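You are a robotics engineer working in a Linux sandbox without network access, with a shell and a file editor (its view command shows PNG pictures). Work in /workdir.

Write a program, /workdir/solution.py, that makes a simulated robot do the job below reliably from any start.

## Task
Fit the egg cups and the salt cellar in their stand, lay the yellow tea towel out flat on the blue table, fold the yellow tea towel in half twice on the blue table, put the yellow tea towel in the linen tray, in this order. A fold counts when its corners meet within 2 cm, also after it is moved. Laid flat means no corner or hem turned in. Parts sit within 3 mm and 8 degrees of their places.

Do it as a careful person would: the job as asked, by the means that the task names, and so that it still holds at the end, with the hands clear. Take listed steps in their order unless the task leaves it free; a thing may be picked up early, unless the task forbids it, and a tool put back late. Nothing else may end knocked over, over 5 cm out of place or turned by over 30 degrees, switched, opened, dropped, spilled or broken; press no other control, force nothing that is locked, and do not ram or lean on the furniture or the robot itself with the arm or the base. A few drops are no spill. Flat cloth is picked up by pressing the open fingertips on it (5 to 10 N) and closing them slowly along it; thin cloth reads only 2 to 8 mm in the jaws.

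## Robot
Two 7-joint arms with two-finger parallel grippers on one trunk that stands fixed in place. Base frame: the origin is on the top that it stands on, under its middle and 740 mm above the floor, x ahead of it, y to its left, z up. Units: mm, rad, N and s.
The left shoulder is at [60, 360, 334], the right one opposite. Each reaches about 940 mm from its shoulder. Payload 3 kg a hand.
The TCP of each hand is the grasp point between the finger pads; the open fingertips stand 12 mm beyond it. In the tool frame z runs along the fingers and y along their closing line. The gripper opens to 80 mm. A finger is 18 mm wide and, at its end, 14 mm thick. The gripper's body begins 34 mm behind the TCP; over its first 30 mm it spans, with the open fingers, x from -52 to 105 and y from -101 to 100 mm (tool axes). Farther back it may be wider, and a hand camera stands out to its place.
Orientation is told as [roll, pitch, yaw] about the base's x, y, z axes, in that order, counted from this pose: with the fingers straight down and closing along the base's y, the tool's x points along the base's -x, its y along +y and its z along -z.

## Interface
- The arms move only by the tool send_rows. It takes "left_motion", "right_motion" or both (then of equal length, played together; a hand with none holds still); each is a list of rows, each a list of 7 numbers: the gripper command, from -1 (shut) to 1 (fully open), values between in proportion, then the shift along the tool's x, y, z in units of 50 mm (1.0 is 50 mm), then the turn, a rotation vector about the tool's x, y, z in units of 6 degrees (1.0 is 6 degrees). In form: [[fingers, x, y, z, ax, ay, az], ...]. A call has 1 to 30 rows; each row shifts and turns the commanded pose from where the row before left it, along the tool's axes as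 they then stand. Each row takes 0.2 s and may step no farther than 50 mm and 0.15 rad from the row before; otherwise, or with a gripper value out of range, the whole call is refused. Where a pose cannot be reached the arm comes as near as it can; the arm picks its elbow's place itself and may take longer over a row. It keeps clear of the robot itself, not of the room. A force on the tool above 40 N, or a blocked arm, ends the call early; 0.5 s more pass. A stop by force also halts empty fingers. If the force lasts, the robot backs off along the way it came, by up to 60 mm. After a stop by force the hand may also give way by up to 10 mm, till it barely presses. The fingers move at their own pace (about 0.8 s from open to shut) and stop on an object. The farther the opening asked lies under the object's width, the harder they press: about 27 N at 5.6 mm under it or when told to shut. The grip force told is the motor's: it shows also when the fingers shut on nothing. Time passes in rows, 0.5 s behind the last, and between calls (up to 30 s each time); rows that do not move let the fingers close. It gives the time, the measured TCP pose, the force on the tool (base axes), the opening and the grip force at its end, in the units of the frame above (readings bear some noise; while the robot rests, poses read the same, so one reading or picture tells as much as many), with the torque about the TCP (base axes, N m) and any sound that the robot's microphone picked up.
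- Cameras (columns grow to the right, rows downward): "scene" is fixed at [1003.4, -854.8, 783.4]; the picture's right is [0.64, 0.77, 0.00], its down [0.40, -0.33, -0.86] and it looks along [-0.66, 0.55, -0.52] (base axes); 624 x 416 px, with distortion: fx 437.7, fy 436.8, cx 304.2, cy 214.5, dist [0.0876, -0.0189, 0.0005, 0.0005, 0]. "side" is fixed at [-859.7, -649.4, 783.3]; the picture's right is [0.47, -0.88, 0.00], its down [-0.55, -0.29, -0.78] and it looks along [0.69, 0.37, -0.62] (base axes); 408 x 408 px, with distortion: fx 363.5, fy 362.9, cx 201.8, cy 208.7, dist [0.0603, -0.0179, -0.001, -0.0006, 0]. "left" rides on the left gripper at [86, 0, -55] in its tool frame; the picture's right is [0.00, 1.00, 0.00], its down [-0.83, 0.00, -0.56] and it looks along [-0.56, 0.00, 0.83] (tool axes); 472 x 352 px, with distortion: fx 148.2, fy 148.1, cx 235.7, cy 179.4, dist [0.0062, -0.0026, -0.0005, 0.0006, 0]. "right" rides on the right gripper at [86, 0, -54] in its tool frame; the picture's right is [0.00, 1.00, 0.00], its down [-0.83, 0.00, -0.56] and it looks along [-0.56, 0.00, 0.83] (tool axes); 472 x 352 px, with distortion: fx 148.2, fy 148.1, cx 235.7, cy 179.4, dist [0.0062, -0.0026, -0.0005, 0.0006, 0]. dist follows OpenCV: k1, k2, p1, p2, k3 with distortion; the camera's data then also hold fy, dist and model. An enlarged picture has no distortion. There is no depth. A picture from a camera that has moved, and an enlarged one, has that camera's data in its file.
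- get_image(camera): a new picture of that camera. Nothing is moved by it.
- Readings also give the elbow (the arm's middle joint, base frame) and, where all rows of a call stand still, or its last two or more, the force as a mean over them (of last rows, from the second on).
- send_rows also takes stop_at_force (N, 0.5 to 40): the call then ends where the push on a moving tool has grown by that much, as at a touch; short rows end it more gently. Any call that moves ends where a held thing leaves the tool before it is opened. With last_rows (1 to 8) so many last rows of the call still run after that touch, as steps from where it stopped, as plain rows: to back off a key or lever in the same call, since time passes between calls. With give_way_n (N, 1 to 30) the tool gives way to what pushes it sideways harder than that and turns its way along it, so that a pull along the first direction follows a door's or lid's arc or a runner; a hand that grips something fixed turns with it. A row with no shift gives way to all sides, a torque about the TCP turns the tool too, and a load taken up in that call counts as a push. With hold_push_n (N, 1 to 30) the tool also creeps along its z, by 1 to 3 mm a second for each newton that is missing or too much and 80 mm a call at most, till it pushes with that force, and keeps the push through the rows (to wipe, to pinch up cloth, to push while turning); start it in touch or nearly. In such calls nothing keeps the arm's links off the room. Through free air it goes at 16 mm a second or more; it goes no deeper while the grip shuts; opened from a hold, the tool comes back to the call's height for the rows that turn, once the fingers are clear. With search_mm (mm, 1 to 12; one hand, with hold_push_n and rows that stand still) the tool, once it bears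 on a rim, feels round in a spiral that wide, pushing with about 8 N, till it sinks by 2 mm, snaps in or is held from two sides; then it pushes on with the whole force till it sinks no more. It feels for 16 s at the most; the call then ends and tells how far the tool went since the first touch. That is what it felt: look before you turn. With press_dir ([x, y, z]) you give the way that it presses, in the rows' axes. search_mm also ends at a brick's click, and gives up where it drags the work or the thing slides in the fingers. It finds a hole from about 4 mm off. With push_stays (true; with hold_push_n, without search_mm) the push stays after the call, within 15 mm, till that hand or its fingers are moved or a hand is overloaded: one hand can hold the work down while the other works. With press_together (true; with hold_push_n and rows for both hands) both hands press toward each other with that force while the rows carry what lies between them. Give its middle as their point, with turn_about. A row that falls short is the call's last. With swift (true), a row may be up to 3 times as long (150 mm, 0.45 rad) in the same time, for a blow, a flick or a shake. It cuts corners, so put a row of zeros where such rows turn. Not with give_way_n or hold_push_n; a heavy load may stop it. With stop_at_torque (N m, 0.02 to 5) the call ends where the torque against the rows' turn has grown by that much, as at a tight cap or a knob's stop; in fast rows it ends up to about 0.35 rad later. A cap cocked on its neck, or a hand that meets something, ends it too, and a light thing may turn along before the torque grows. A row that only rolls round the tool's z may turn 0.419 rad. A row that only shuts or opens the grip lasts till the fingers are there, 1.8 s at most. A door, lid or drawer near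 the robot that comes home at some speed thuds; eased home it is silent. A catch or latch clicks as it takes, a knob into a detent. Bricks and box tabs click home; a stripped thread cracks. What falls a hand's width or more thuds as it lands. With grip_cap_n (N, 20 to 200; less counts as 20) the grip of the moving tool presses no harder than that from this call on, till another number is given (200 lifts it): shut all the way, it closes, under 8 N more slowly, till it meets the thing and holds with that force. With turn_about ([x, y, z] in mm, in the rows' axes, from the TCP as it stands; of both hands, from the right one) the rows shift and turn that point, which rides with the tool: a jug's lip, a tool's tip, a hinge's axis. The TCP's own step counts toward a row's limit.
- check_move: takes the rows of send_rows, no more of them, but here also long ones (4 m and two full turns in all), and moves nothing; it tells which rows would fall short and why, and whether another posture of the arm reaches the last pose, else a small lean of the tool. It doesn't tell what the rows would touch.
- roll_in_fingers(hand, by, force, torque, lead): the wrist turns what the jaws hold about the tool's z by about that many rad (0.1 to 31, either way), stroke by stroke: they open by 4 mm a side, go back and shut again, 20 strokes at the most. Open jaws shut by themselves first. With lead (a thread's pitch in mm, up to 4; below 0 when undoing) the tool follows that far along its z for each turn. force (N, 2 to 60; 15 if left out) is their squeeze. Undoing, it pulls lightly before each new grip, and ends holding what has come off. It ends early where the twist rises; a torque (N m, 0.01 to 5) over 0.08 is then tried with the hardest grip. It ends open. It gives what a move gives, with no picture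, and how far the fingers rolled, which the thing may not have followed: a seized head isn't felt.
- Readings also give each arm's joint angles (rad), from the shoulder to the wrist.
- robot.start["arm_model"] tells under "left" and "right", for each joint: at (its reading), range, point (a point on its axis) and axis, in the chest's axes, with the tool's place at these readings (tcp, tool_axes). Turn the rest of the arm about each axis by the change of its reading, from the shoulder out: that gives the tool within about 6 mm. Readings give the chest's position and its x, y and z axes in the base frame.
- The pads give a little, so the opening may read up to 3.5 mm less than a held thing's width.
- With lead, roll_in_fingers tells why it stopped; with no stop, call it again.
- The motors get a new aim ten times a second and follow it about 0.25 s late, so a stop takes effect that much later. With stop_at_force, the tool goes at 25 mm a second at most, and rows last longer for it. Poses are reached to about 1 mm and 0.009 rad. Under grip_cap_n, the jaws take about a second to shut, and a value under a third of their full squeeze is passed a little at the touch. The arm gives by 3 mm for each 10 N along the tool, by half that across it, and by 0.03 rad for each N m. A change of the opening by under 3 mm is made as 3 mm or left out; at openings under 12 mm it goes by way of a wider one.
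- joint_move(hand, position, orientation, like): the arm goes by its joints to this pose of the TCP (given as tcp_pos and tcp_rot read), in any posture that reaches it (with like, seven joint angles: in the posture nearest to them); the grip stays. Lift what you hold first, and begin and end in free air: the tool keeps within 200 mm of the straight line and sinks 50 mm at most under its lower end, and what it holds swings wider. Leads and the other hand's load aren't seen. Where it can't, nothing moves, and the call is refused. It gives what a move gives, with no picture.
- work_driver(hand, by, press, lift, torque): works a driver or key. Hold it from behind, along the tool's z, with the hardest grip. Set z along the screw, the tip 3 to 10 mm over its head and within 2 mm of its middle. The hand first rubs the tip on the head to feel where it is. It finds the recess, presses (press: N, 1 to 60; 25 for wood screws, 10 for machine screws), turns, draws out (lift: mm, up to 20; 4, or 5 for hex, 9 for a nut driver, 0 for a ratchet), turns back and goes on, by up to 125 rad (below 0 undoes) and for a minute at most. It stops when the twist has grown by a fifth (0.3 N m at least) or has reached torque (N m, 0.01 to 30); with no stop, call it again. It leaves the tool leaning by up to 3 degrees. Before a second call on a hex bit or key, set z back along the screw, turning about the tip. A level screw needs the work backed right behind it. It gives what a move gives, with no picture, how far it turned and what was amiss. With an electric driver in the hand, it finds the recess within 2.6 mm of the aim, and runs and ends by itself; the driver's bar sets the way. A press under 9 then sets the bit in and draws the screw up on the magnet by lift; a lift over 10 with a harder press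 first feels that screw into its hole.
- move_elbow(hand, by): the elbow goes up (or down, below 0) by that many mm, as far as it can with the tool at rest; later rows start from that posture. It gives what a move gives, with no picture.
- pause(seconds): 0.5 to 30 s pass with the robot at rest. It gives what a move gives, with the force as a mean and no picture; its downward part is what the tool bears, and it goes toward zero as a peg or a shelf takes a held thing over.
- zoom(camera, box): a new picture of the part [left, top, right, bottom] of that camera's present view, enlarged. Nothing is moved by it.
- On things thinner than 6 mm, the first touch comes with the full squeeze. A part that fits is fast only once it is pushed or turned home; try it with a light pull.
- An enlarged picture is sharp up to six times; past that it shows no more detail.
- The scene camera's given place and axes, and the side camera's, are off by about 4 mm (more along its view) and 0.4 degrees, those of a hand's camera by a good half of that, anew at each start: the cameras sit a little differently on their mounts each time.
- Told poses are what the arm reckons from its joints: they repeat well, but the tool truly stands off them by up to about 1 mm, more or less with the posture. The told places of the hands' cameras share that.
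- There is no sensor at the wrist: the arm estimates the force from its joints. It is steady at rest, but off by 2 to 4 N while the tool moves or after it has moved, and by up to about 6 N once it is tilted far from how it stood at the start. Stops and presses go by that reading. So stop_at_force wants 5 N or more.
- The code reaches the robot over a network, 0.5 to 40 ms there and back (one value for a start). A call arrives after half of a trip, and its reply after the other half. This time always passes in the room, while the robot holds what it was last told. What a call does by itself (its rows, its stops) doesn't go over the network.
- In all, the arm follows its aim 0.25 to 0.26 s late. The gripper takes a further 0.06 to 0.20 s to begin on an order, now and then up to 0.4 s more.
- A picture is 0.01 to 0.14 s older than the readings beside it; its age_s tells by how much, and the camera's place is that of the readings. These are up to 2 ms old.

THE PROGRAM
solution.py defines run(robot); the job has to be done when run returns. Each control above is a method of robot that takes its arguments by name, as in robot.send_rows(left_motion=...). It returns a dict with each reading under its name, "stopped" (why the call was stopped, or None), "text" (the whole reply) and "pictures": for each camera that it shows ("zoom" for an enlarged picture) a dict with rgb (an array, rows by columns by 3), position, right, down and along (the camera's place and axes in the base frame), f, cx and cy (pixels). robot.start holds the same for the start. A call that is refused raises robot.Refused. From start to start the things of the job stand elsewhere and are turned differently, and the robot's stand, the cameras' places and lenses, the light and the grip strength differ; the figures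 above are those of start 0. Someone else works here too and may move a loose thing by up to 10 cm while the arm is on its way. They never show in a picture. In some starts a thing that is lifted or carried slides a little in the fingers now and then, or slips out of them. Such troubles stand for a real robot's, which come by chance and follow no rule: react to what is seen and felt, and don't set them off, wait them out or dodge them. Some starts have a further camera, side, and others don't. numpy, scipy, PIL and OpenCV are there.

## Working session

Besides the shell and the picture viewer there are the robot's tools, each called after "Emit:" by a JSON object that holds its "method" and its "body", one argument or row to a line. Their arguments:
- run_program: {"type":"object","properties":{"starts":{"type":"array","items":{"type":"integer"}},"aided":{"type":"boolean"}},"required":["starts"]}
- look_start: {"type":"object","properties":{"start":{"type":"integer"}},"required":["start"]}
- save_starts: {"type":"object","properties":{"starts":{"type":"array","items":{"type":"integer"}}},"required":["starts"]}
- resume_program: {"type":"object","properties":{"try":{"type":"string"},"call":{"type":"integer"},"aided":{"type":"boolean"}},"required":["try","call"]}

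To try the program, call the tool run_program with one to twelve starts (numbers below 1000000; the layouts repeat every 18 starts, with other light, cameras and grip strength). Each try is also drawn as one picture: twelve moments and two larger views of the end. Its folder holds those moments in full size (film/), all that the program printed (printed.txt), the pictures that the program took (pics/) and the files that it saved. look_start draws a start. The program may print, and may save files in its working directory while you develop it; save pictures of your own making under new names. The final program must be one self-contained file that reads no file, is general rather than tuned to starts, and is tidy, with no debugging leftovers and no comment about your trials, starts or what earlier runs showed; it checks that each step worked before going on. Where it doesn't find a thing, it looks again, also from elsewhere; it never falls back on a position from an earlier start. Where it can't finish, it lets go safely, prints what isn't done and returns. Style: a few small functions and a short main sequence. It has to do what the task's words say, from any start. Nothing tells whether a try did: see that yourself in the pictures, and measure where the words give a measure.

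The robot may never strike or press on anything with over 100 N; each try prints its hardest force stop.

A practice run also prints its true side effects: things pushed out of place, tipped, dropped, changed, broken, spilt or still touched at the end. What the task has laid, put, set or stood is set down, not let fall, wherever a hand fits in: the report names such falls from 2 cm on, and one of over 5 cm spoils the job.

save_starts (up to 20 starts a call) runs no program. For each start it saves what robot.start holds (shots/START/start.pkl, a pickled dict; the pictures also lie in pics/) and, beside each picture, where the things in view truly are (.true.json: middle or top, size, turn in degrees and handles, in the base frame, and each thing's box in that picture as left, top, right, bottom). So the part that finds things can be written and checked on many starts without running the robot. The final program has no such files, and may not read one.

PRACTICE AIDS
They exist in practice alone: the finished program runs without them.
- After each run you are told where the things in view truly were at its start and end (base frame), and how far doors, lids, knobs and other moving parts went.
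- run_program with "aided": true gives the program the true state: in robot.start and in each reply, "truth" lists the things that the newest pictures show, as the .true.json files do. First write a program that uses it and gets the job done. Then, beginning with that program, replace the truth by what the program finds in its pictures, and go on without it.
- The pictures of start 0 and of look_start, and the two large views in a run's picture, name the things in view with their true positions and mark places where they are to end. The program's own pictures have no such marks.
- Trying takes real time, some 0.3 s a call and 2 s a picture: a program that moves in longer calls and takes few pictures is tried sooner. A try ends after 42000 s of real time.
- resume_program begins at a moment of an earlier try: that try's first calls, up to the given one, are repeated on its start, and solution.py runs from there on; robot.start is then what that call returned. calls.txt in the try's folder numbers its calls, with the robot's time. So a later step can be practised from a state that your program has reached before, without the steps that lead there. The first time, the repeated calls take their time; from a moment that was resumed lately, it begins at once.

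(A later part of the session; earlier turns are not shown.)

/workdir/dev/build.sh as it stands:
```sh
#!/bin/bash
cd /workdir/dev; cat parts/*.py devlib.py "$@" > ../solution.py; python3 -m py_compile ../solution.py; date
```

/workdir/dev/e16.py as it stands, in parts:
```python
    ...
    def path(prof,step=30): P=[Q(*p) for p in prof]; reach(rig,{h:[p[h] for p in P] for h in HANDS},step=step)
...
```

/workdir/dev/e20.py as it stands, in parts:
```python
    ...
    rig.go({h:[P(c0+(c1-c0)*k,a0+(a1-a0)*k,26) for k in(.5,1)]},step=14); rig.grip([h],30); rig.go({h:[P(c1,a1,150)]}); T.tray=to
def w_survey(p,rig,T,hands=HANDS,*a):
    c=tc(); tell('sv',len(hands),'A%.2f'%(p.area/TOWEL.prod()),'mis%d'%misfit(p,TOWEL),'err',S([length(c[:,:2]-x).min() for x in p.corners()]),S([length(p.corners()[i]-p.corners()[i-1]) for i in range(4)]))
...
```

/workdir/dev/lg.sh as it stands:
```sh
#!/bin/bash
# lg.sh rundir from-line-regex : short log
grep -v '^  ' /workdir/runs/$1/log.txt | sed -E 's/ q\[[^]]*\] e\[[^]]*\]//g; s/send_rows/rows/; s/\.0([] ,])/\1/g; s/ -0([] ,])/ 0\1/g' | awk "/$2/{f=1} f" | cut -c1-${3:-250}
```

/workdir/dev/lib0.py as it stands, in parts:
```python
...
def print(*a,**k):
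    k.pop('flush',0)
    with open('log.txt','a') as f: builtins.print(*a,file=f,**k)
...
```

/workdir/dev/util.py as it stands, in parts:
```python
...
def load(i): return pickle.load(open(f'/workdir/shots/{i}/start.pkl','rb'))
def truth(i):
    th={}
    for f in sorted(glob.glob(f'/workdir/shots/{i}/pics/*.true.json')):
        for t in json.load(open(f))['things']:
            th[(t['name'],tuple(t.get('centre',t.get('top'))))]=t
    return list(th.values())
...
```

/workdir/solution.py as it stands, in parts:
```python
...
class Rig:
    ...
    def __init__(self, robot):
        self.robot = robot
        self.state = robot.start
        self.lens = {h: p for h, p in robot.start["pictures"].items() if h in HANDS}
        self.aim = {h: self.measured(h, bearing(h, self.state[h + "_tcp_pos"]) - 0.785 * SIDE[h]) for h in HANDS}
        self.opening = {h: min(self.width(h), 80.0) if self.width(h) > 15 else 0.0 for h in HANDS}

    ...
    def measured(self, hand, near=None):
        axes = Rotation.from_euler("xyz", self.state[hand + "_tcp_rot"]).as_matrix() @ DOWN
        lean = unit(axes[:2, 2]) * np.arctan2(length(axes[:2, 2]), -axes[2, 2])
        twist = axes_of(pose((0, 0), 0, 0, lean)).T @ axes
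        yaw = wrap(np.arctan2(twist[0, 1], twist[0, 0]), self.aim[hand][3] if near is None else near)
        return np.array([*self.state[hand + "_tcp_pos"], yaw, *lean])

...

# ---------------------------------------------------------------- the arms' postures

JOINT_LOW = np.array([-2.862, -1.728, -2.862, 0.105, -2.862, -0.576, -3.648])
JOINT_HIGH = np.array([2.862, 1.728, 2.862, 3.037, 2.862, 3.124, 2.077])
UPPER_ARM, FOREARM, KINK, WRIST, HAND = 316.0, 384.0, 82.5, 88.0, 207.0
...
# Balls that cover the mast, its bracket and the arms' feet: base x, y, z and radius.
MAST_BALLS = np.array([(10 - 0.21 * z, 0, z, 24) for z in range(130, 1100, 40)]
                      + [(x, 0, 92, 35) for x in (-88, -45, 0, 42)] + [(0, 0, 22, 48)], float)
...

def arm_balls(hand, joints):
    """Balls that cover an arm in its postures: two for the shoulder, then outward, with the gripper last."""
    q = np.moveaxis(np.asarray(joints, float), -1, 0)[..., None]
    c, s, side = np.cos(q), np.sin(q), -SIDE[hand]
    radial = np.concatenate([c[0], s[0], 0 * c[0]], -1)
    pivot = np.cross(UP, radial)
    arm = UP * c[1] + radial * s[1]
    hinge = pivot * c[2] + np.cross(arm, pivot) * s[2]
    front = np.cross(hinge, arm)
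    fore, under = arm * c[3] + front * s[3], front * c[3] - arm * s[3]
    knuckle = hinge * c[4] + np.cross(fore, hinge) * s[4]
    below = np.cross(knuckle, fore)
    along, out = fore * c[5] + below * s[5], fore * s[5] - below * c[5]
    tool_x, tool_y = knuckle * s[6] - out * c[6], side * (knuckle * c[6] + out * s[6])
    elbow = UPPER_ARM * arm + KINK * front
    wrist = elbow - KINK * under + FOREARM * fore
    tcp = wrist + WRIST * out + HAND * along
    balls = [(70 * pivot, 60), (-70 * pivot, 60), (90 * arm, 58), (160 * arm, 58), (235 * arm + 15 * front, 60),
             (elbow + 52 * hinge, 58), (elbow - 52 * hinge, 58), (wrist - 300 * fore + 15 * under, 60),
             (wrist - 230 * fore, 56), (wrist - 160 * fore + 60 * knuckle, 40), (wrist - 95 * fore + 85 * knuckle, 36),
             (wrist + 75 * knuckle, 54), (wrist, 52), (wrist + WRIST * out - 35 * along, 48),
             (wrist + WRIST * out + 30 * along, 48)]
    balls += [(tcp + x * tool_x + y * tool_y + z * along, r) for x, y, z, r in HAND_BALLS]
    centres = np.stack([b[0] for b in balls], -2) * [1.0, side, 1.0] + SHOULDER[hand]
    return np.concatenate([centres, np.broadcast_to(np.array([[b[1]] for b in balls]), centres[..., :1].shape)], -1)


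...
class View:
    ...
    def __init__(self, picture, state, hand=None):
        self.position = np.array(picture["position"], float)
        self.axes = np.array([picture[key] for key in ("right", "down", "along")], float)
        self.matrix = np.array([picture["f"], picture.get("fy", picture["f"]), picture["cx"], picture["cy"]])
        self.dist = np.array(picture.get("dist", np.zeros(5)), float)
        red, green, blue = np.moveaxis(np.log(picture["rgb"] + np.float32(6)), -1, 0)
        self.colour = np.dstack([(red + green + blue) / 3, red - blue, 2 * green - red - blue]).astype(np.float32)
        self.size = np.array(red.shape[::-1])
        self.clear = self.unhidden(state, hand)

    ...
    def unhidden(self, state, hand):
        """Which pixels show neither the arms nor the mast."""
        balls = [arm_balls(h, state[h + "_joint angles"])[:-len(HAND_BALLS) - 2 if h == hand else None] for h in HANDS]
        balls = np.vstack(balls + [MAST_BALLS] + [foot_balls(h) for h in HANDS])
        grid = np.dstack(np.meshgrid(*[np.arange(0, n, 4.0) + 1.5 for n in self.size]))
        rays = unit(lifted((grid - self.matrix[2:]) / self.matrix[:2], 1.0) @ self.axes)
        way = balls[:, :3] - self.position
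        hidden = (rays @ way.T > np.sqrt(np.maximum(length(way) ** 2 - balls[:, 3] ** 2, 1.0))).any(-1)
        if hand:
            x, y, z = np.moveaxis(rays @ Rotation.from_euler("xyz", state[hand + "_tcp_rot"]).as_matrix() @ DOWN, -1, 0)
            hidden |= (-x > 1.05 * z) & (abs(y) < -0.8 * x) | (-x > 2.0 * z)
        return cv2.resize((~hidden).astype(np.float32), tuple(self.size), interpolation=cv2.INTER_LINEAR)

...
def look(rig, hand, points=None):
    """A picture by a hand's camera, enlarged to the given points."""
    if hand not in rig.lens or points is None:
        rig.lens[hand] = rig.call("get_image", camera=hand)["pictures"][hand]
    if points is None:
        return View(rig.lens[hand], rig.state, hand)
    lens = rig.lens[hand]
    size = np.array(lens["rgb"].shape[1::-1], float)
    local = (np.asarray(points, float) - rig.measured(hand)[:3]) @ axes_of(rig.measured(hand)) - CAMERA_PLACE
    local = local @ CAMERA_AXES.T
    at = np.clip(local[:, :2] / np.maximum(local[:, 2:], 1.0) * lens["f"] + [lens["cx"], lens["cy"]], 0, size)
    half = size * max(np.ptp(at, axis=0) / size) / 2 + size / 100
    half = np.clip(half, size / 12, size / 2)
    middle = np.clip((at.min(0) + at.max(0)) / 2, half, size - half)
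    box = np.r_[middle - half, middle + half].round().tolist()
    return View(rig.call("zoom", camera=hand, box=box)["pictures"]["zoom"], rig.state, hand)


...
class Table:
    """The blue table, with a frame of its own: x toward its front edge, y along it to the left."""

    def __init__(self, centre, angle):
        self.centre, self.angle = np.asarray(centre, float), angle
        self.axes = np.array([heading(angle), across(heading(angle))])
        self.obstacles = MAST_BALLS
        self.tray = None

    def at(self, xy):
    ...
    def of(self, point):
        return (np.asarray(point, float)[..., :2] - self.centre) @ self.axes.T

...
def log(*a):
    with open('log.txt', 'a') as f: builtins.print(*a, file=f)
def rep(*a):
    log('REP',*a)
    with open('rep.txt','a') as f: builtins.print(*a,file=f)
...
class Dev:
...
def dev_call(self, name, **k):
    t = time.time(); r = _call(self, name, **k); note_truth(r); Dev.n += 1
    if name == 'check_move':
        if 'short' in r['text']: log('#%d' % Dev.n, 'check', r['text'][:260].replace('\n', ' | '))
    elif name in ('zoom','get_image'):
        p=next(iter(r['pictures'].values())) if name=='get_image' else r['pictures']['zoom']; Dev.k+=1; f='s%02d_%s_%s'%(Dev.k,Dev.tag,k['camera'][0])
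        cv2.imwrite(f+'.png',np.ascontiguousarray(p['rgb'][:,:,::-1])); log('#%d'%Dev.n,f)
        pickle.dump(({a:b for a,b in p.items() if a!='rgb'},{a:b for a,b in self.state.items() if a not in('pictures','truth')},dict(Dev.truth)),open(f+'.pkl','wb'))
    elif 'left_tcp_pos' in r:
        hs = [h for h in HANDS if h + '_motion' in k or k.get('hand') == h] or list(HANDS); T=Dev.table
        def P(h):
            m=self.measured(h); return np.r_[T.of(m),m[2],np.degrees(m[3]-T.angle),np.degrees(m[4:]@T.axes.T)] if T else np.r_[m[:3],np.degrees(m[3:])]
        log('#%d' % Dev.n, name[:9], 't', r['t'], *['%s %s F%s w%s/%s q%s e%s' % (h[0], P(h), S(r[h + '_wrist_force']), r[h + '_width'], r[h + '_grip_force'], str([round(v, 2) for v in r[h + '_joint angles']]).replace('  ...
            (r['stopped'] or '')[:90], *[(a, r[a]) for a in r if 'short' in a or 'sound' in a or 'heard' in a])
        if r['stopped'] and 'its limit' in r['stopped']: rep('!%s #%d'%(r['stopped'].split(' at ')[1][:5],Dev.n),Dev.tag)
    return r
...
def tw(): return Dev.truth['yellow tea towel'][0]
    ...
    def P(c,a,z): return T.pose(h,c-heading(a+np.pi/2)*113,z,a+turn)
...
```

View /workdir/dev/v.png

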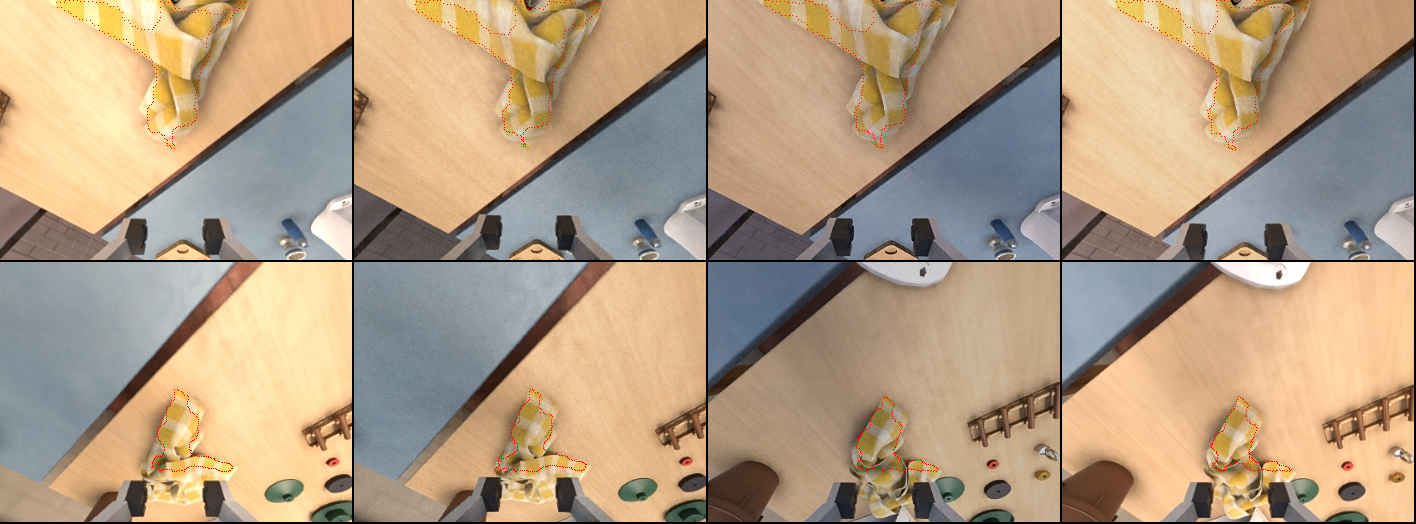

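```bash
cd /workdir/dev; cat > mock.py <<'EOF'
import sys,os,shutil,pickle,numpy as np,cv2
sys.path.insert(0,'/workdir/dev'); import util
from scipy.spatial.transform import Rotation as R
i=int(sys.argv[1]); d='/tmp/mock_start%d'%i; shutil.rmtree(d,ignore_errors=True); os.makedirs(d); os.chdir(d)
G={}; exec(compile(open('/workdir/solution.py').read(),'solution.py','exec'),G)
class Robot:
    class Refused(Exception): pass
    def __init__(s):
        s.start=util.load(i%18); s.truth=s.start['truth']=util.truth(i%18); s.st={k:v for k,v in s.start.items() if k not in('pictures','arm_model')}; s.st['text']=''
        t=[x for x in s.truth if x['name']=='blue table'][0]; s.T=G['Table'](t['top'][:2],G['wrap'](np.radians(t['yaw'])+np.pi/2)); s.worst=0
    def ax(s,h): return R.from_euler('xyz',s.st[h+'_tcp_rot']).as_matrix()@G['DOWN']
    def put(s,h,p,A):
        s.st[h+'_tcp_pos']=list(p); s.st[h+'_tcp_rot']=list(R.from_matrix(A@G['DOWN']).as_euler('xyz'))
        lean=G['unit'](A[:2,2])*np.arctan2(np.hypot(*A[:2,2]),-A[2,2]); tw=G['axes_of'](G['pose']((0,0),0,0,lean)).T@A; P=np.r_[p,np.arctan2(tw[0,1],tw[0,0]),lean]
        Q=G['postures'](h,P,np.linspace(-3.6,2.05,114)); Q=Q[((Q>G['JOINT_LOW'])&(Q<G['JOINT_HIGH'])).all(1)]
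        if not len(Q): print('UNREACHABLE',G['Dev'].n,G['Dev'].tag,h,s.T.of(p).round(),P[2:].round(2)); return
        q=Q[np.argmin(((Q-s.st[h+'_joint angles'])**2).sum(1)*.3+Q[:,2]**2)]; s.st[h+'_joint angles']=list(q); s.st[h+'_elbow']=list(G['arm_balls'](h,q)[5:7,:3].mean(0))
    def send_rows(s,**k):
        n=0
        for j in range(30):
            for h in G['HANDS']:
                rows=k.get(h+'_motion',[]); assert len(rows)<=30; n=max(n,len(rows))
                if j<len(rows):
                    r=rows[j]; A=s.ax(h); assert np.linalg.norm(r[1:4])<=1.0001 and np.linalg.norm(r[4:])*np.radians(6)<=.1501 and abs(r[0])<=1,r
                    s.put(h,s.st[h+'_tcp_pos']+A@r[1:4]*50,A@R.from_rotvec(np.array(r[4:])*np.radians(6)).as_matrix()); s.st[h+'_width']=max(2.5,(r[0]+1)*40); s.st[h+'_grip_force']=25.*(r[0]==-1)
            if j<n:
                g=G['gap'](*[G['arm_balls'](h,s.st[h+'_joint angles']) for h in G['HANDS']]); m=min(G['gap'](G['arm_balls'](h,s.st[h+'_joint angles']),G['MAST_BALLS']) for h in G['HANDS'])
                if min(g,m)<10 and j%3==0: print('CLOSE',G['Dev'].n,G['Dev'].tag,int(g),int(m))
        s.st['t']=round(s.st['t']+.2*n+.5,1); return dict(s.st)
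    def joint_move(s,hand,position,orientation,like=None):
        if like is not None: s.st[hand+'_joint angles']=like
        s.put(hand,np.array(position),R.from_euler('xyz',orientation).as_matrix()@G['DOWN']); return dict(s.st)
    def move_elbow(s,**k): return dict(s.st)
    pause=move_elbow
    def check_move(s,**k): return {'text':'ok'}
    def zoom(s,camera,box): return {'pictures':{'zoom':s.get_image(camera)['pictures'][camera]},'truth':s.truth}
    def get_image(s,camera):
        p=dict(s.start['pictures'][camera])
        if camera in G['HANDS']:
            A=s.ax(camera); p['position']=s.st[camera+'_tcp_pos']+A@G['CAMERA_PLACE']; p['right'],p['down'],p['along']=G['CAMERA_AXES']@A.T
            x,y=np.meshgrid((np.arange(472)-p['cx'])/p['f'],(np.arange(352)-p['cy'])/p['f']); ray=x[...,None]*p['right']+y[...,None]*p['down']+p['along']
            X=s.T.of(p['position']-ray*p['position'][2]/np.minimum(ray[...,2:],-1e-3)); im=np.zeros((352,472,3),np.uint8); im[:]=(130,150,170); im[X[...,1]<-640]=(220,170,120)
            im[(abs(X-[190,100])<[175,252]).all(-1)|(abs(X-[0,-800])<[70,100]).all(-1)]=(230,200,70); p['rgb']=im
        return {'pictures':{camera:p},'truth':s.truth}
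r=Robot(); G['run'](r); print('t',r.st['t']); os.system('tail -%s rep.txt; grep -A25 Traceback log.txt'%(sys.argv[2] if len(sys.argv)>2 else 5))
EOF
python3 mock.py 2 3 | uniq | head -40; python3 mock.py 12 3| uniq | head -40
```

```text
pinch pinch_middle 2.5 2.5
tent18 legs [790,891,947,1022]
EXC #164 TypeError("w_survey() got an unexpected keyword argument 'middle'") ['g']
Traceback (most recent call last):
  File "solution.py", line 833, in run
    try: f(robot)
         ~^^^^^^^
  File "solution.py", line 899, in run
    lay_hanging(rig,T,175,(195,20)); release_fold(rig,T); p=survey(rig,T,middle=20); rep('F2',gaps()); snap(rig,'f2',(260,20),0,220)
                                                            ~~~~~~^^^^^^^^^^^^^^^^^
  File "solution.py", line 852, in g
    if after: after(r,*a,**k)
              ~~~~~^^^^^^^^^^
TypeError: w_survey() got an unexpected keyword argument 'middle'

REP EXC #164 TypeError("w_survey() got an unexpected keyword argument 'middle'") ['g']
REAL 3
t 261.4
pinch pinch_middle 2.5 2.5
tent18 legs [892,988,1039,1116]
EXC #170 TypeError("w_survey() got an unexpected keyword argument 'middle'") ['g']
Traceback (most recent call last):
  File "solution.py", line 833, in run
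    try: f(robot)
         ~^^^^^^^
  File "solution.py", line 899, in run
    lay_hanging(rig,T,175,(195,20)); release_fold(rig,T); p=survey(rig,T,middle=20); rep('F2',gaps()); snap(rig,'f2',(260,20),0,220)
                                                            ~~~~~~^^^^^^^^^^^^^^^^^
  File "solution.py", line 852, in g
    if after: after(r,*a,**k)
              ~~~~~^^^^^^^^^^
TypeError: w_survey() got an unexpected keyword argument 'middle'

REP EXC #170 TypeError("w_survey() got an unexpected keyword argument 'middle'") ['g']
REAL 3
t 267.3
```

```bash
cd /workdir/dev; sed -i 's/def w_survey(p,rig,T,hands=HANDS,\*a)/def w_survey(p,rig,T,hands=HANDS,*a,**k)/' e20.py; ./build.sh e20.py; for s in 2 30 38; do python3 mock.py $s 1 | uniq | head; done
```

```text
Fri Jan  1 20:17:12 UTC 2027
G3_4 [232,210,112,273,286,138]
t 307.8
G4_4 [225,90,108,176,189,152]
t 311.3
G5_4 [232,210,112,273,286,138]
t 309.3
```

Emit:
{"method": "run_program", "body": {
  "starts": [2,20,38,56,74,92,12,30,48,66,84,102],
  "aided": true
}}

```text
start 2: the program ran to its end; ended at 228 s after 123 calls; force stops 0; side effects: drying towel is still touched; picture: runs/024_start2/film.png
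truly, at the start (base frame, mm): egg cup stand middle [474.0, -502.0, 8.0], turned 95.0 degrees; banded egg cup middle [326.0, -532.0, 26.0], turned 41.0 degrees; banded egg cup middle [531.0, -319.0, 26.0], turned 13.0 degrees; banded egg cup middle [199.0, -373.0, 26.0], turned -37.0 degrees; banded egg cup middle [390.0, -382.0, 26.0], turned -21.0 degrees; blue salt cellar middle [168.0, -447.0, 35.0], turned 1.0 degrees; yellow tea towel middle [144.0, -906.0, 22.0], its own corners [[250.0, -788.0, 1.0], [199.0, -888.0, 1.0], [-10.0, -908.0, 1.0], [239.0, -1020.0, 1.0]], 25% lying open; blue table top [210.0, -100.0, 0.0], turned -90.0 degrees; linen tray inside top [361.0, 365.0, 5.0], turned -89.0 degrees; plastic plant pot middle [-85.0, -910.0, 60.0], turned -90.0 degrees; succulent middle [-85.0, -570.0, 53.0], turned 160.0 degrees
truly, at the end (base frame, mm): egg cup stand middle [474.0, -502.0, 8.0], turned 95.0 degrees; banded egg cup middle [326.0, -532.0, 26.0], turned 41.0 degrees; banded egg cup middle [531.0, -319.0, 26.0], turned 13.0 degrees; banded egg cup middle [199.0, -373.0, 26.0], turned -37.0 degrees; banded egg cup middle [390.0, -382.0, 26.0], turned -21.0 degrees; blue salt cellar middle [168.0, -447.0, 35.0], turned 1.0 degrees; yellow tea towel middle [354.0, 195.0, 107.0], its own corners [[347.0, 235.0, 328.0], [430.0, 258.0, 87.0], [411.0, -2.0, 1.0], [419.0, 71.0, 4.0]], 20% lying open; blue table top [210.0, -100.0, 0.0], turned -90.0 degrees; linen tray inside top [389.0, 407.0, 5.0], turned -90.0 degrees; linen tray middle [389.0, 407.0, 15.0], turned 90.0 degrees

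start 20: the program ran to its end; ended at 210 s after 111 calls; force stops 4, the hardest at 49 N; side effects: drying towel is still touched; picture: runs/024_start20/film.png
truly, at the start (base frame, mm): egg cup stand middle [474.0, -502.0, 8.0], turned 95.0 degrees; banded egg cup middle [326.0, -532.0, 26.0], turned 41.0 degrees; banded egg cup middle [531.0, -319.0, 26.0], turned 13.0 degrees; banded egg cup middle [199.0, -373.0, 26.0], turned -37.0 degrees; banded egg cup middle [390.0, -382.0, 26.0], turned -21.0 degrees; blue salt cellar middle [168.0, -447.0, 35.0], turned 1.0 degrees; yellow tea towel middle [144.0, -906.0, 22.0], its own corners [[250.0, -788.0, 1.0], [199.0, -888.0, 1.0], [-10.0, -908.0, 1.0], [239.0, -1020.0, 1.0]], 25% lying open; blue table top [210.0, -100.0, 0.0], turned -90.0 degrees; linen tray inside top [361.0, 365.0, 5.0], turned -89.0 degrees; plastic plant pot middle [-85.0, -910.0, 60.0], turned -90.0 degrees; succulent middle [-85.0, -570.0, 53.0], turned 160.0 degrees
truly, at the end (base frame, mm): egg cup stand middle [474.0, -502.0, 8.0], turned 95.0 degrees; banded egg cup middle [326.0, -532.0, 26.0], turned 41.0 degrees; banded egg cup middle [531.0, -319.0, 26.0], turned 13.0 degrees; banded egg cup middle [199.0, -373.0, 26.0], turned -37.0 degrees; banded egg cup middle [390.0, -382.0, 26.0], turned -21.0 degrees; blue salt cellar middle [168.0, -447.0, 35.0], turned 1.0 degrees; yellow tea towel middle [351.0, 184.0, 104.0], its own corners [[343.0, 242.0, 324.0], [281.0, 217.0, 70.0], [427.0, -74.0, 12.0], [317.0, 104.0, 10.0]], 18% lying open; blue table top [210.0, -100.0, 0.0], turned -90.0 degrees; linen tray inside top [389.0, 408.0, 5.0], turned -90.0 degrees; linen tray middle [389.0, 408.0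, 15.0], turned 90.0 degrees

start 38: the program ran to its end; ended at 246 s after 122 calls; force stops 0; side effects: none; picture: runs/024_start38/film.png
truly, at the start (base frame, mm): egg cup stand middle [474.0, -502.0, 8.0], turned 95.0 degrees; banded egg cup middle [326.0, -532.0, 26.0], turned 41.0 degrees; banded egg cup middle [531.0, -319.0, 26.0], turned 13.0 degrees; banded egg cup middle [199.0, -373.0, 26.0], turned -37.0 degrees; banded egg cup middle [390.0, -382.0, 26.0], turned -21.0 degrees; blue salt cellar middle [168.0, -447.0, 35.0], turned 1.0 degrees; yellow tea towel middle [144.0, -906.0, 22.0], its own corners [[250.0, -788.0, 1.0], [199.0, -888.0, 1.0], [-10.0, -908.0, 1.0], [239.0, -1020.0, 1.0]], 25% lying open; blue table top [210.0, -100.0, 0.0], turned -90.0 degrees; linen tray inside top [361.0, 365.0, 5.0], turned -89.0 degrees; plastic plant pot middle [-85.0, -910.0, 60.0], turned -90.0 degrees; succulent middle [-85.0, -570.0, 53.0], turned 160.0 degrees
truly, at the end (base frame, mm): egg cup stand middle [474.0, -502.0, 8.0], turned 95.0 degrees; banded egg cup middle [326.0, -532.0, 26.0], turned 41.0 degrees; banded egg cup middle [531.0, -319.0, 26.0], turned 13.0 degrees; banded egg cup middle [199.0, -373.0, 26.0], turned -37.0 degrees; banded egg cup middle [390.0, -382.0, 26.0], turned -21.0 degrees; blue salt cellar middle [168.0, -447.0, 35.0], turned 1.0 degrees; yellow tea towel middle [440.0, 6.0, 2.0], its own corners [[562.0, 184.0, 1.0], [560.0, -172.0, 1.0], [564.0, -171.0, 3.0], [564.0, 181.0, 2.0]], 51% lying open; blue table top [210.0, -100.0, 0.0], turned -90.0 degrees; linen tray inside top [388.0, 408.0, 5.0], turned -90.0 degrees; linen tray middle [388.0, 408.0, 15.0], turned 90.0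 degrees

start 56: the program ran to its end; ended at 242 s after 128 calls; force stops 5, the hardest at 72 N; side effects: none; picture: runs/024_start56/film.png
truly, at the start (base frame, mm): egg cup stand middle [474.0, -502.0, 8.0], turned 95.0 degrees; banded egg cup middle [326.0, -532.0, 26.0], turned 41.0 degrees; banded egg cup middle [531.0, -319.0, 26.0], turned 13.0 degrees; banded egg cup middle [199.0, -373.0, 26.0], turned -37.0 degrees; banded egg cup middle [390.0, -382.0, 26.0], turned -21.0 degrees; blue salt cellar middle [168.0, -447.0, 35.0], turned 1.0 degrees; yellow tea towel middle [144.0, -906.0, 22.0], its own corners [[250.0, -788.0, 1.0], [199.0, -888.0, 1.0], [-10.0, -908.0, 1.0], [239.0, -1020.0, 1.0]], 25% lying open; blue table top [210.0, -100.0, 0.0], turned -90.0 degrees; linen tray inside top [361.0, 365.0, 5.0], turned -89.0 degrees; plastic plant pot middle [-85.0, -910.0, 60.0], turned -90.0 degrees; succulent middle [-85.0, -570.0, 53.0], turned 160.0 degrees
truly, at the end (base frame, mm): egg cup stand middle [474.0, -502.0, 8.0], turned 95.0 degrees; banded egg cup middle [326.0, -532.0, 26.0], turned 41.0 degrees; banded egg cup middle [531.0, -319.0, 26.0], turned 13.0 degrees; banded egg cup middle [199.0, -373.0, 26.0], turned -37.0 degrees; banded egg cup middle [390.0, -382.0, 26.0], turned -21.0 degrees; blue salt cellar middle [168.0, -447.0, 35.0], turned 1.0 degrees; yellow tea towel middle [404.0, -2.0, 1.0], its own corners [[233.0, -248.0, 1.0], [581.0, -254.0, 1.0], [580.0, 250.0, 1.0], [229.0, 254.0, 1.0]], 99% lying open; blue table top [210.0, -100.0, 0.0], turned -90.0 degrees; linen tray inside top [390.0, 407.0, 5.0], turned -90.0 degrees; linen tray middle [390.0, 407.0, 15.0], turned 90.0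 degrees

start 74: the program ran to its end; ended at 211 s after 108 calls; force stops 0; side effects: drying towel is still touched; picture: runs/024_start74/film.png
truly, at the start (base frame, mm): egg cup stand middle [474.0, -502.0, 8.0], turned 95.0 degrees; banded egg cup middle [326.0, -532.0, 26.0], turned 41.0 degrees; banded egg cup middle [531.0, -319.0, 26.0], turned 13.0 degrees; banded egg cup middle [199.0, -373.0, 26.0], turned -37.0 degrees; banded egg cup middle [390.0, -382.0, 26.0], turned -21.0 degrees; blue salt cellar middle [168.0, -447.0, 35.0], turned 1.0 degrees; yellow tea towel middle [144.0, -906.0, 22.0], its own corners [[250.0, -788.0, 1.0], [199.0, -888.0, 1.0], [-10.0, -908.0, 1.0], [239.0, -1020.0, 1.0]], 25% lying open; blue table top [210.0, -100.0, 0.0], turned -90.0 degrees; linen tray inside top [361.0, 365.0, 5.0], turned -89.0 degrees; plastic plant pot middle [-85.0, -910.0, 60.0], turned -90.0 degrees; succulent middle [-85.0, -570.0, 53.0], turned 160.0 degrees
truly, at the end (base frame, mm): egg cup stand middle [474.0, -502.0, 8.0], turned 95.0 degrees; banded egg cup middle [326.0, -532.0, 26.0], turned 41.0 degrees; banded egg cup middle [531.0, -319.0, 26.0], turned 13.0 degrees; banded egg cup middle [199.0, -373.0, 26.0], turned -37.0 degrees; banded egg cup middle [390.0, -382.0, 26.0], turned -21.0 degrees; blue salt cellar middle [168.0, -447.0, 35.0], turned 1.0 degrees; yellow tea towel middle [335.0, 196.0, 95.0], its own corners [[345.0, 234.0, 320.0], [371.0, 219.0, 52.0], [315.0, -37.0, 19.0], [387.0, 80.0, 12.0]], 21% lying open; blue table top [210.0, -100.0, 0.0], turned -90.0 degrees; linen tray inside top [389.0, 408.0, 5.0], turned -90.0 degrees; linen tray middle [389.0, 408.0, 15.0], turned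 90.0 degrees

start 92: the program ran to its end; ended at 150 s after 80 calls; force stops 0; side effects: drying towel is still touched; picture: runs/024_start92/film.png
truly, at the start (base frame, mm): egg cup stand middle [474.0, -502.0, 8.0], turned 95.0 degrees; banded egg cup middle [326.0, -532.0, 26.0], turned 41.0 degrees; banded egg cup middle [531.0, -319.0, 26.0], turned 13.0 degrees; banded egg cup middle [199.0, -373.0, 26.0], turned -37.0 degrees; banded egg cup middle [390.0, -382.0, 26.0], turned -21.0 degrees; blue salt cellar middle [168.0, -447.0, 35.0], turned 1.0 degrees; yellow tea towel middle [144.0, -906.0, 22.0], its own corners [[250.0, -788.0, 1.0], [199.0, -888.0, 1.0], [-10.0, -908.0, 1.0], [239.0, -1020.0, 1.0]], 25% lying open; blue table top [210.0, -100.0, 0.0], turned -90.0 degrees; linen tray inside top [361.0, 365.0, 5.0], turned -89.0 degrees; plastic plant pot middle [-85.0, -910.0, 60.0], turned -90.0 degrees; succulent middle [-85.0, -570.0, 53.0], turned 160.0 degrees
truly, at the end (base frame, mm): egg cup stand middle [474.0, -502.0, 8.0], turned 95.0 degrees; banded egg cup middle [326.0, -532.0, 26.0], turned 41.0 degrees; banded egg cup middle [533.0, -301.0, 26.0], turned 11.0 degrees; banded egg cup middle [199.0, -373.0, 26.0], turned -37.0 degrees; banded egg cup middle [390.0, -382.0, 26.0], turned -21.0 degrees; blue salt cellar middle [168.0, -447.0, 35.0], turned 1.0 degrees; yellow tea towel middle [315.0, 212.0, 105.0], its own corners [[413.0, 160.0, 1.0], [373.0, 63.0, 8.0], [323.0, 210.0, 15.0], [332.0, 257.0, 305.0]], 18% lying open; blue table top [210.0, -100.0, 0.0], turned -90.0 degrees; linen tray inside top [390.0, 408.0, 5.0], turned -90.0 degrees; linen tray middle [390.0, 408.0, 15.0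], turned 90.0 degrees

start 12: the program ran to its end; ended at 11 s after 4 calls; force stops 1, the hardest at 40 N; side effects: linen tray is still touched; picture: runs/024_start12/film.png
truly, at the start (base frame, mm): egg cup stand middle [220.0, -279.0, 8.0], turned 60.0 degrees; banded egg cup middle [34.0, -93.0, 26.0], turned 39.0 degrees; banded egg cup middle [209.0, -93.0, 26.0], turned -24.0 degrees; banded egg cup middle [92.0, -166.0, 26.0], turned 179.0 degrees; banded egg cup middle [84.0, 71.0, 26.0], turned 58.0 degrees; blue salt cellar middle [267.0, -131.0, 35.0], turned 145.0 degrees; yellow tea towel middle [-384.0, -439.0, 23.0], its own corners [[-229.0, -394.0, 1.0], [-332.0, -426.0, 1.0], [-415.0, -410.0, 33.0], [-363.0, -575.0, 1.0]], 21% lying open; blue table top [290.0, 205.0, 0.0], turned -135.0 degrees; linen tray inside top [583.0, 343.0, 5.0], turned -126.0 degrees
truly, at the end (base frame, mm): egg cup stand middle [220.0, -279.0, 8.0], turned 60.0 degrees; banded egg cup middle [34.0, -93.0, 26.0], turned 39.0 degrees; banded egg cup middle [209.0, -93.0, 26.0], turned -24.0 degrees; banded egg cup middle [92.0, -166.0, 26.0], turned 179.0 degrees; banded egg cup middle [84.0, 71.0, 26.0], turned 58.0 degrees; blue salt cellar middle [267.0, -131.0, 35.0], turned 145.0 degrees; yellow tea towel middle [-384.0, -439.0, 23.0], its own corners [[-229.0, -394.0, 1.0], [-332.0, -426.0, 1.0], [-415.0, -410.0, 33.0], [-363.0, -575.0, 1.0]], 21% lying open; blue table top [290.0, 205.0, 0.0], turned -135.0 degrees; linen tray inside top [662.0, 384.0, 5.0], turned -130.0 degrees; linen tray middle [662.0, 384.0, 15.0], turned 50.0 degrees

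start 30: the program ran to its end; ended at 29 s after 12 calls; force stops 1, the hardest at 89 N; side effects: none; picture: runs/024_start30/film.png
truly, at the start (base frame, mm): egg cup stand middle [220.0, -279.0, 8.0], turned 60.0 degrees; banded egg cup middle [34.0, -93.0, 26.0], turned 39.0 degrees; banded egg cup middle [209.0, -93.0, 26.0], turned -24.0 degrees; banded egg cup middle [92.0, -166.0, 26.0], turned 179.0 degrees; banded egg cup middle [84.0, 71.0, 26.0], turned 58.0 degrees; blue salt cellar middle [267.0, -131.0, 35.0], turned 145.0 degrees; yellow tea towel middle [-384.0, -439.0, 23.0], its own corners [[-229.0, -394.0, 1.0], [-332.0, -426.0, 1.0], [-415.0, -410.0, 33.0], [-363.0, -575.0, 1.0]], 21% lying open; blue table top [290.0, 205.0, 0.0], turned -135.0 degrees; linen tray inside top [583.0, 343.0, 5.0], turned -126.0 degrees
truly, at the end (base frame, mm): egg cup stand middle [220.0, -279.0, 8.0], turned 60.0 degrees; banded egg cup middle [34.0, -93.0, 26.0], turned 39.0 degrees; banded egg cup middle [209.0, -93.0, 26.0], turned -24.0 degrees; banded egg cup middle [92.0, -166.0, 26.0], turned 179.0 degrees; banded egg cup middle [84.0, 71.0, 26.0], turned 58.0 degrees; blue salt cellar middle [267.0, -131.0, 35.0], turned 145.0 degrees; yellow tea towel middle [-384.0, -439.0, 23.0], its own corners [[-229.0, -394.0, 1.0], [-332.0, -426.0, 1.0], [-415.0, -410.0, 33.0], [-363.0, -575.0, 1.0]], 21% lying open; blue table top [290.0, 205.0, 0.0], turned -135.0 degrees; linen tray inside top [774.0, 438.0, 5.0], turned -135.0 degrees; green feeder roof middle [-421.0, -612.0, 13.0], turned 45.0 degrees; wooden perch middle [-244.0, -590.0, 18.0], turned 45.0 degrees; black tube cover middle [-378.0, -732.0, 6.0], turned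 45.0 degrees; plastic plant pot middle [-491.0, -159.0, 60.0], turned -135.0 degrees; linen tray middle [774.0, 438.0, 15.0], turned 45.0 degrees; wooden perch middle [-216.0, -618.0, 18.0], turned 45.0 degrees; green feeder base middle [-509.0, -806.0, 122.0], turned 45.0 degrees

start 48: the program ran to its end; ended at 28 s after 12 calls; force stops 1, the hardest at 67 N; side effects: none; picture: runs/024_start48/film.png
truly, at the start (base frame, mm): egg cup stand middle [220.0, -279.0, 8.0], turned 60.0 degrees; banded egg cup middle [34.0, -93.0, 26.0], turned 39.0 degrees; banded egg cup middle [209.0, -93.0, 26.0], turned -24.0 degrees; banded egg cup middle [92.0, -166.0, 26.0], turned 179.0 degrees; banded egg cup middle [84.0, 71.0, 26.0], turned 58.0 degrees; blue salt cellar middle [267.0, -131.0, 35.0], turned 145.0 degrees; yellow tea towel middle [-384.0, -439.0, 23.0], its own corners [[-229.0, -394.0, 1.0], [-332.0, -426.0, 1.0], [-415.0, -410.0, 33.0], [-363.0, -575.0, 1.0]], 21% lying open; blue table top [290.0, 205.0, 0.0], turned -135.0 degrees; linen tray inside top [583.0, 343.0, 5.0], turned -126.0 degrees
truly, at the end (base frame, mm): egg cup stand middle [220.0, -279.0, 8.0], turned 60.0 degrees; banded egg cup middle [34.0, -93.0, 26.0], turned 39.0 degrees; banded egg cup middle [209.0, -93.0, 26.0], turned -24.0 degrees; banded egg cup middle [92.0, -166.0, 26.0], turned 179.0 degrees; banded egg cup middle [84.0, 71.0, 26.0], turned 58.0 degrees; blue salt cellar middle [267.0, -131.0, 35.0], turned 145.0 degrees; yellow tea towel middle [-384.0, -439.0, 23.0], its own corners [[-229.0, -394.0, 1.0], [-332.0, -426.0, 1.0], [-415.0, -410.0, 33.0], [-363.0, -575.0, 1.0]], 21% lying open; blue table top [290.0, 205.0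, 0.0], turned -135.0 degrees; linen tray inside top [775.0, 439.0, 5.0], turned -135.0 degrees; green feeder roof middle [-421.0, -612.0, 13.0], turned 45.0 degrees; wooden perch middle [-244.0, -590.0, 18.0], turned 45.0 degrees; black tube cover middle [-378.0, -732.0, 6.0], turned 45.0 degrees; plastic plant pot middle [-491.0, -159.0, 60.0], turned -135.0 degrees; linen tray middle [775.0, 439.0, 15.0], turned 45.0 degrees; wooden perch middle [-216.0, -618.0, 18.0], turned 45.0 degrees; green feeder base middle [-509.0, -806.0, 122.0], turned 45.0 degrees

start 66: the program ran to its end; ended at 27 s after 12 calls; force stops 1, the hardest at 88 N; side effects: none; picture: runs/024_start66/film.png
truly, at the start (base frame, mm): egg cup stand middle [220.0, -279.0, 8.0], turned 60.0 degrees; banded egg cup middle [34.0, -93.0, 26.0], turned 39.0 degrees; banded egg cup middle [209.0, -93.0, 26.0], turned -24.0 degrees; banded egg cup middle [92.0, -166.0, 26.0], turned 179.0 degrees; banded egg cup middle [84.0, 71.0, 26.0], turned 58.0 degrees; blue salt cellar middle [267.0, -131.0, 35.0], turned 145.0 degrees; yellow tea towel middle [-384.0, -439.0, 23.0], its own corners [[-229.0, -394.0, 1.0], [-332.0, -426.0, 1.0], [-415.0, -410.0, 33.0], [-363.0, -575.0, 1.0]], 21% lying open; blue table top [290.0, 205.0, 0.0], turned -135.0 degrees; linen tray inside top [583.0, 343.0, 5.0], turned -126.0 degrees
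truly, at the end (base frame, mm): egg cup stand middle [220.0, -279.0, 8.0], turned 60.0 degrees; banded egg cup middle [34.0, -93.0, 26.0], turned 39.0 degrees; banded egg cup middle [209.0, -93.0, 26.0], turned -24.0 degrees; banded egg cup middle [92.0, -166.0, 26.0], turned 179.0 degrees; banded egg cup middle [84.0, 71.0, 26.0], turned 58.0 degrees; blue salt cellar middle [267.0, -131.0, 35.0], turned 145.0 degrees; yellow tea towel middle [-384.0, -439.0, 23.0], its own corners [[-229.0, -394.0, 1.0], [-332.0, -426.0, 1.0], [-415.0, -410.0, 33.0], [-363.0, -575.0, 1.0]], 21% lying open; blue table top [290.0, 205.0, 0.0], turned -135.0 degrees; linen tray inside top [775.0, 437.0, 5.0], turned -135.0 degrees; green feeder roof middle [-421.0, -612.0, 13.0], turned 45.0 degrees; wooden perch middle [-244.0, -590.0, 18.0], turned 45.0 degrees; plastic plant pot middle [-491.0, -159.0, 60.0], turned -135.0 degrees; black tube cover middle [-378.0, -732.0, 6.0], turned 45.0 degrees; linen tray middle [775.0, 437.0, 15.0], turned 45.0 degrees; wooden perch middle [-216.0, -618.0, 18.0], turned 45.0 degrees; green feeder base middle [-509.0, -806.0, 122.0], turned 45.0 degrees

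start 84: the program ran to its end; ended at 30 s after 12 calls; force stops 1, the hardest at 66 N; side effects: none; picture: runs/024_start84/film.png
truly, at the start (base frame, mm): egg cup stand middle [220.0, -279.0, 8.0], turned 60.0 degrees; banded egg cup middle [34.0, -93.0, 26.0], turned 39.0 degrees; banded egg cup middle [209.0, -93.0, 26.0], turned -24.0 degrees; banded egg cup middle [92.0, -166.0, 26.0], turned 179.0 degrees; banded egg cup middle [84.0, 71.0, 26.0], turned 58.0 degrees; blue salt cellar middle [267.0, -131.0, 35.0], turned 145.0 degrees; yellow tea towel middle [-384.0, -439.0, 23.0], its own corners [[-229.0, -394.0, 1.0], [-332.0, -426.0, 1.0], [-415.0, -410.0, 33.0], [-363.0, -575.0, 1.0]], 21% lying open; blue table top [290.0, 205.0, 0.0], turned -135.0 degrees; linen tray inside top [583.0, 343.0, 5.0], turned -126.0 degrees
truly, at the end (base frame, mm): egg cup stand middle [220.0, -279.0, 8.0], turned 60.0 degrees; banded egg cup middle [34.0, -93.0, 26.0], turned 39.0 degrees; banded egg cup middle [209.0, -93.0, 26.0], turned -24.0 degrees; banded egg cup middle [92.0, -166.0, 26.0], turned 179.0 degrees; banded egg cup middle [84.0, 71.0, 26.0], turned 58.0 degrees; blue salt cellar middle [267.0, -131.0, 35.0], turned 145.0 degrees; yellow tea towel middle [-384.0, -439.0, 23.0], its own corners [[-229.0, -394.0, 1.0], [-332.0, -426.0, 1.0], [-415.0, -410.0, 33.0], [-363.0, -575.0, 1.0]], 21% lying open; blue table top [290.0, 205.0, 0.0], turned -135.0 degrees; linen tray inside top [775.0, 438.0, 5.0], turned -135.0 degrees; green feeder roof middle [-421.0, -612.0, 13.0], turned 45.0 degrees; wooden perch middle [-244.0, -590.0, 18.0], turned 45.0 degrees; black tube cover middle [-378.0, -732.0, 6.0], turned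 45.0 degrees; plastic plant pot middle [-491.0, -159.0, 60.0], turned -135.0 degrees; linen tray middle [775.0, 438.0, 15.0], turned 45.0 degrees; wooden perch middle [-216.0, -618.0, 18.0], turned 45.0 degrees; green feeder base middle [-509.0, -806.0, 122.0], turned 45.0 degrees

start 102: the program ran to its end; ended at 0 s after 0 calls; force stops 0; side effects: none; picture: runs/024_start102/film.png
truly, at the start (base frame, mm): egg cup stand middle [220.0, -279.0, 8.0], turned 60.0 degrees; banded egg cup middle [34.0, -93.0, 26.0], turned 39.0 degrees; banded egg cup middle [209.0, -93.0, 26.0], turned -24.0 degrees; banded egg cup middle [92.0, -166.0, 26.0], turned 179.0 degrees; banded egg cup middle [84.0, 71.0, 26.0], turned 58.0 degrees; blue salt cellar middle [267.0, -131.0, 35.0], turned 145.0 degrees; yellow tea towel middle [-384.0, -439.0, 23.0], its own corners [[-229.0, -394.0, 1.0], [-332.0, -426.0, 1.0], [-415.0, -410.0, 33.0], [-363.0, -575.0, 1.0]], 21% lying open; linen tray inside top [583.0, 343.0, 5.0], turned -126.0 degrees
truly, at the end (base frame, mm): egg cup stand middle [220.0, -279.0, 8.0], turned 60.0 degrees; banded egg cup middle [34.0, -93.0, 26.0], turned 39.0 degrees; banded egg cup middle [209.0, -93.0, 26.0], turned -24.0 degrees; banded egg cup middle [92.0, -166.0, 26.0], turned 179.0 degrees; banded egg cup middle [84.0, 71.0, 26.0], turned 58.0 degrees; blue salt cellar middle [267.0, -131.0, 35.0], turned 145.0 degrees; yellow tea towel middle [-384.0, -439.0, 23.0], its own corners [[-229.0, -394.0, 1.0], [-332.0, -426.0, 1.0], [-415.0, -410.0, 33.0], [-363.0, -575.0, 1.0]], 21% lying open; linen tray inside top [583.0, 343.0, 5.0], turned -126.0 degrees
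```

```bash
cd /workdir; for s in 2 20 38 56 74 92; do echo "== $s"; cat runs/024_start$s/rep.txt | sed -E 's/pinch_//; s/^sv .* ([0-9.]+) top.* (A[0-9.]+) (mis[0-9]+) err (\S+) .*/sv \1 \2 \3 \4/' | cut -c1-110 | tr '\n' ';'; echo; done; dev/lg.sh 024_start12 '^#' 170 | tail -4;  dev/lg.sh 024_start30 '^#' 170 | tail -9
```

```text
== 2
pinch fetch_towel 6.4;fetched #27 0.25 top 68 [149,132,232,120];sv 0.25 A0.29 mis206 [140,7,53,106];pinch tip 2.9;tip [196,100] err 5;sv 0.23 A0.12 mis223 [107,40,1,71];pinch tip 2.9;tip [248,-70] err 0;span 585;sv 0.58 A0.47 mis168 [3,32,194,3];pinch tip 0.0;tip [74,222] err 4;sv 0.57 A0.47 mis166 [2,24,190,4];pinch tip 0.0;tip [68,220] err 8;sv 0.58 A0.47 mis170 [3,21,192,4];pinch tip 2.9;tip [62,210] err 10;span 500;sv 0.45 A0.48 mis180 [20,2,1,19];TROUBLE #102 the towel does not lie flat;sv 0.45 A0.48 mis180 [20,2,1,19];sv 0.45 A0.48 mis180 [20,2,1,19];pinch tip 2.9;tip [16,-156] err 4;EXC #123 Trouble('the towel is not to be seen') ['g', 'flatten', 'g', 'hold_diagonal', 'g', 'survey', 'towel_o;
== 20
pinch fetch_towel 4.4;fetched #24 0.33 top 84 [193,70,239,124];sv 0.35 A0.36 mis198 [60,5,118,110];pinch tip 3.1;tip [222,76] err 7;sv 0.23 A0.08 mis251 [7,99,2,104];pinch tip 2.6;tip [314,-44] err 18;span 585;sv 0.58 A0.47 mis174 [7,28,181,8];!49 N  #62 tip;!48 N  #63 tip;!47 N  #64 tip;!46 N  #65 tip;pinch tip 0.8;tip [88,212] err 5;sv 0.58 A0.47 mis175 [4,26,178,11];pinch tip 2.3;tip [84,212] err 6;span 487;sv 0.51 A0.53 mis183 [2,4,4,20];TROUBLE #89 the towel does not lie flat;sv 0.51 A0.53 mis183 [2,4,4,20];sv 0.51 A0.53 mis183 [2,5,4,20];pinch tip 3.4;tip [26,-164] err 9;EXC #111 Trouble('the towel is not to be seen') ['g', 'flatten', 'g', 'hold_diagonal', 'g', 'survey', 'towel_o;
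== 38
pinch fetch_towel 3.3;fetched #26 0.27 top 89 [206,100,357,184];sv 0.27 A0.33 mis196 [36,86,67,140];pinch tip 2.9;tip [268,68] err 1;sv 0.33 A0.16 mis255 [105,155,4,132];pinch tip 2.9;tip [256,-58] err 2;span 585;sv 0.58 A0.49 mis161 [6,17,184,3];pinch tip 2.4;tip [68,228] err 3;span 500;sv 0.97 A1.04 mis12 [6,4,4,2];pinch corners 2.2 2.4;span 500;sv 1.0 A1.04 mis7 [2,2,2,1];pinch middle 2.9 2.4;EXC #122 Trouble('stopped in row 4 (left hand): the arm was blocked (forearm on something outside); the comman;
== 56
pinch fetch_towel 4.3;fetched #26 0.23 top 64 [242,108,299,166];sv 0.23 A0.25 mis210 [30,27,5,78];pinch tip 3.1;tip [238,114] err 5;sv 0.27 A0.08 mis254 [155,126,71,5];pinch tip 2.8;tip [164,-32] err 3;span 585;sv 0.51 A0.44 mis173 [2,56,188,7];!61 N  #68 tip;pinch tip 0.0;tip [102,242] err 9;sv 0.52 A0.44 mis174 [4,60,187,9];pinch tip 2.8;tip [96,236] err 7;span 477;sv 0.96 A1.00 mis24 [2,4,3,5];pinch corners 2.8 2.5;span 500;sv 0.99 A1.03 mis4 [4,2,1,3];!52 N  #124 middle;!62 N  #125 middle;!72 N  #126 middle;!56 N  #127 middle;pinch middle 0.0 0.0;EXC #128 Trouble('the towel slipped out of the fingers') ['g', 'middle', 'check_hold'];
== 74
pinch fetch_towel 6.4;fetched #26 0.26 top 70 [227,65,274,127];sv 0.26 A0.29 mis212 [78,4,50,131];pinch tip 2.4;tip [242,84] err 4;sv 0.25 A0.08 mis251 [167,96,1,67];pinch tip 2.9;tip [176,-32] err 5;span 585;sv 0.56 A0.46 mis171 [1,29,191,4];pinch tip 0.0;tip [96,228] err 6;sv 0.57 A0.47 mis171 [0,44,186,3];pinch tip 2.6;tip [90,226] err 5;span 487;sv 0.44 A0.46 mis184 [8,5,1,17];TROUBLE #86 the towel does not lie flat;sv 0.44 A0.46 mis184 [8,5,1,17];sv 0.44 A0.46 mis184 [8,5,1,17];pinch tip 2.9;tip [12,-164] err 2;EXC #108 Trouble('the towel is not to be seen') ['g', 'flatten', 'g', 'hold_diagonal', 'g', 'survey', 'towel_o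;
== 92
pinch fetch_towel 4.9;fetched #27 0.22 top 141 [168,57,290,136];sv 0.17 A0.17 mis232 [80,19,54,67];pinch tip 0.0;tip [258,52] err 106;sv 0.19 A0.23 mis202 [58,77,61,96];pinch tip 2.3;tip [286,-284] err 48;TROUBLE #59 the towel is not to be seen;sv 0.27 A0.29 mis241 [60,137,57,75];sv 0.27 A0.29 mis241 [60,137,55,75];pinch tip 3.6;tip [318,118] err 39;EXC #80 Trouble('the towel is not to be seen') ['g', 'flatten', 'g', 'hold_diagonal', 'g', 'survey', 'towel_on;
<run_path>.Trouble: stopped in row 8 (left hand): the force on the tool passed its limit at 40 N (the readings are from after the stop); the commanded pose is now the mea

REP EXC #4 Trouble('stopped in row 8 (left hand): the force on the tool passed its limit at 40 N (the readings are from after the stop); the commanded pose is no ['slide_
REAL 8
#11 rows t 27.4 r [-88.1 -1043.5 150.7 -117.6 0.1 0.2] F[2,-2,0] w79.9/0.1 
>> pinch
#12 rows t 28.5 r [-87.2 -1043.6 104.9 -117.3 -0.2 0] F[-2,-2,1] w55.9/0 stopped in row 4 (right hand): the force on the tool passed its limit at 89 N (the reading
REP !89 N  #12 fetch_towel
Traceback (most recent call last):
<run_path>.Trouble: stopped in row 4 (right hand): the force on the tool passed its limit at 89 N (the readings are from after the stop); the commanded pose is now the me

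REP EXC #12 Trouble('stopped in row 4 (right hand): the force on the tool passed its limit at 89 N (the readings are from after the stop); the commanded pose is n ['g', '
REAL 21
```

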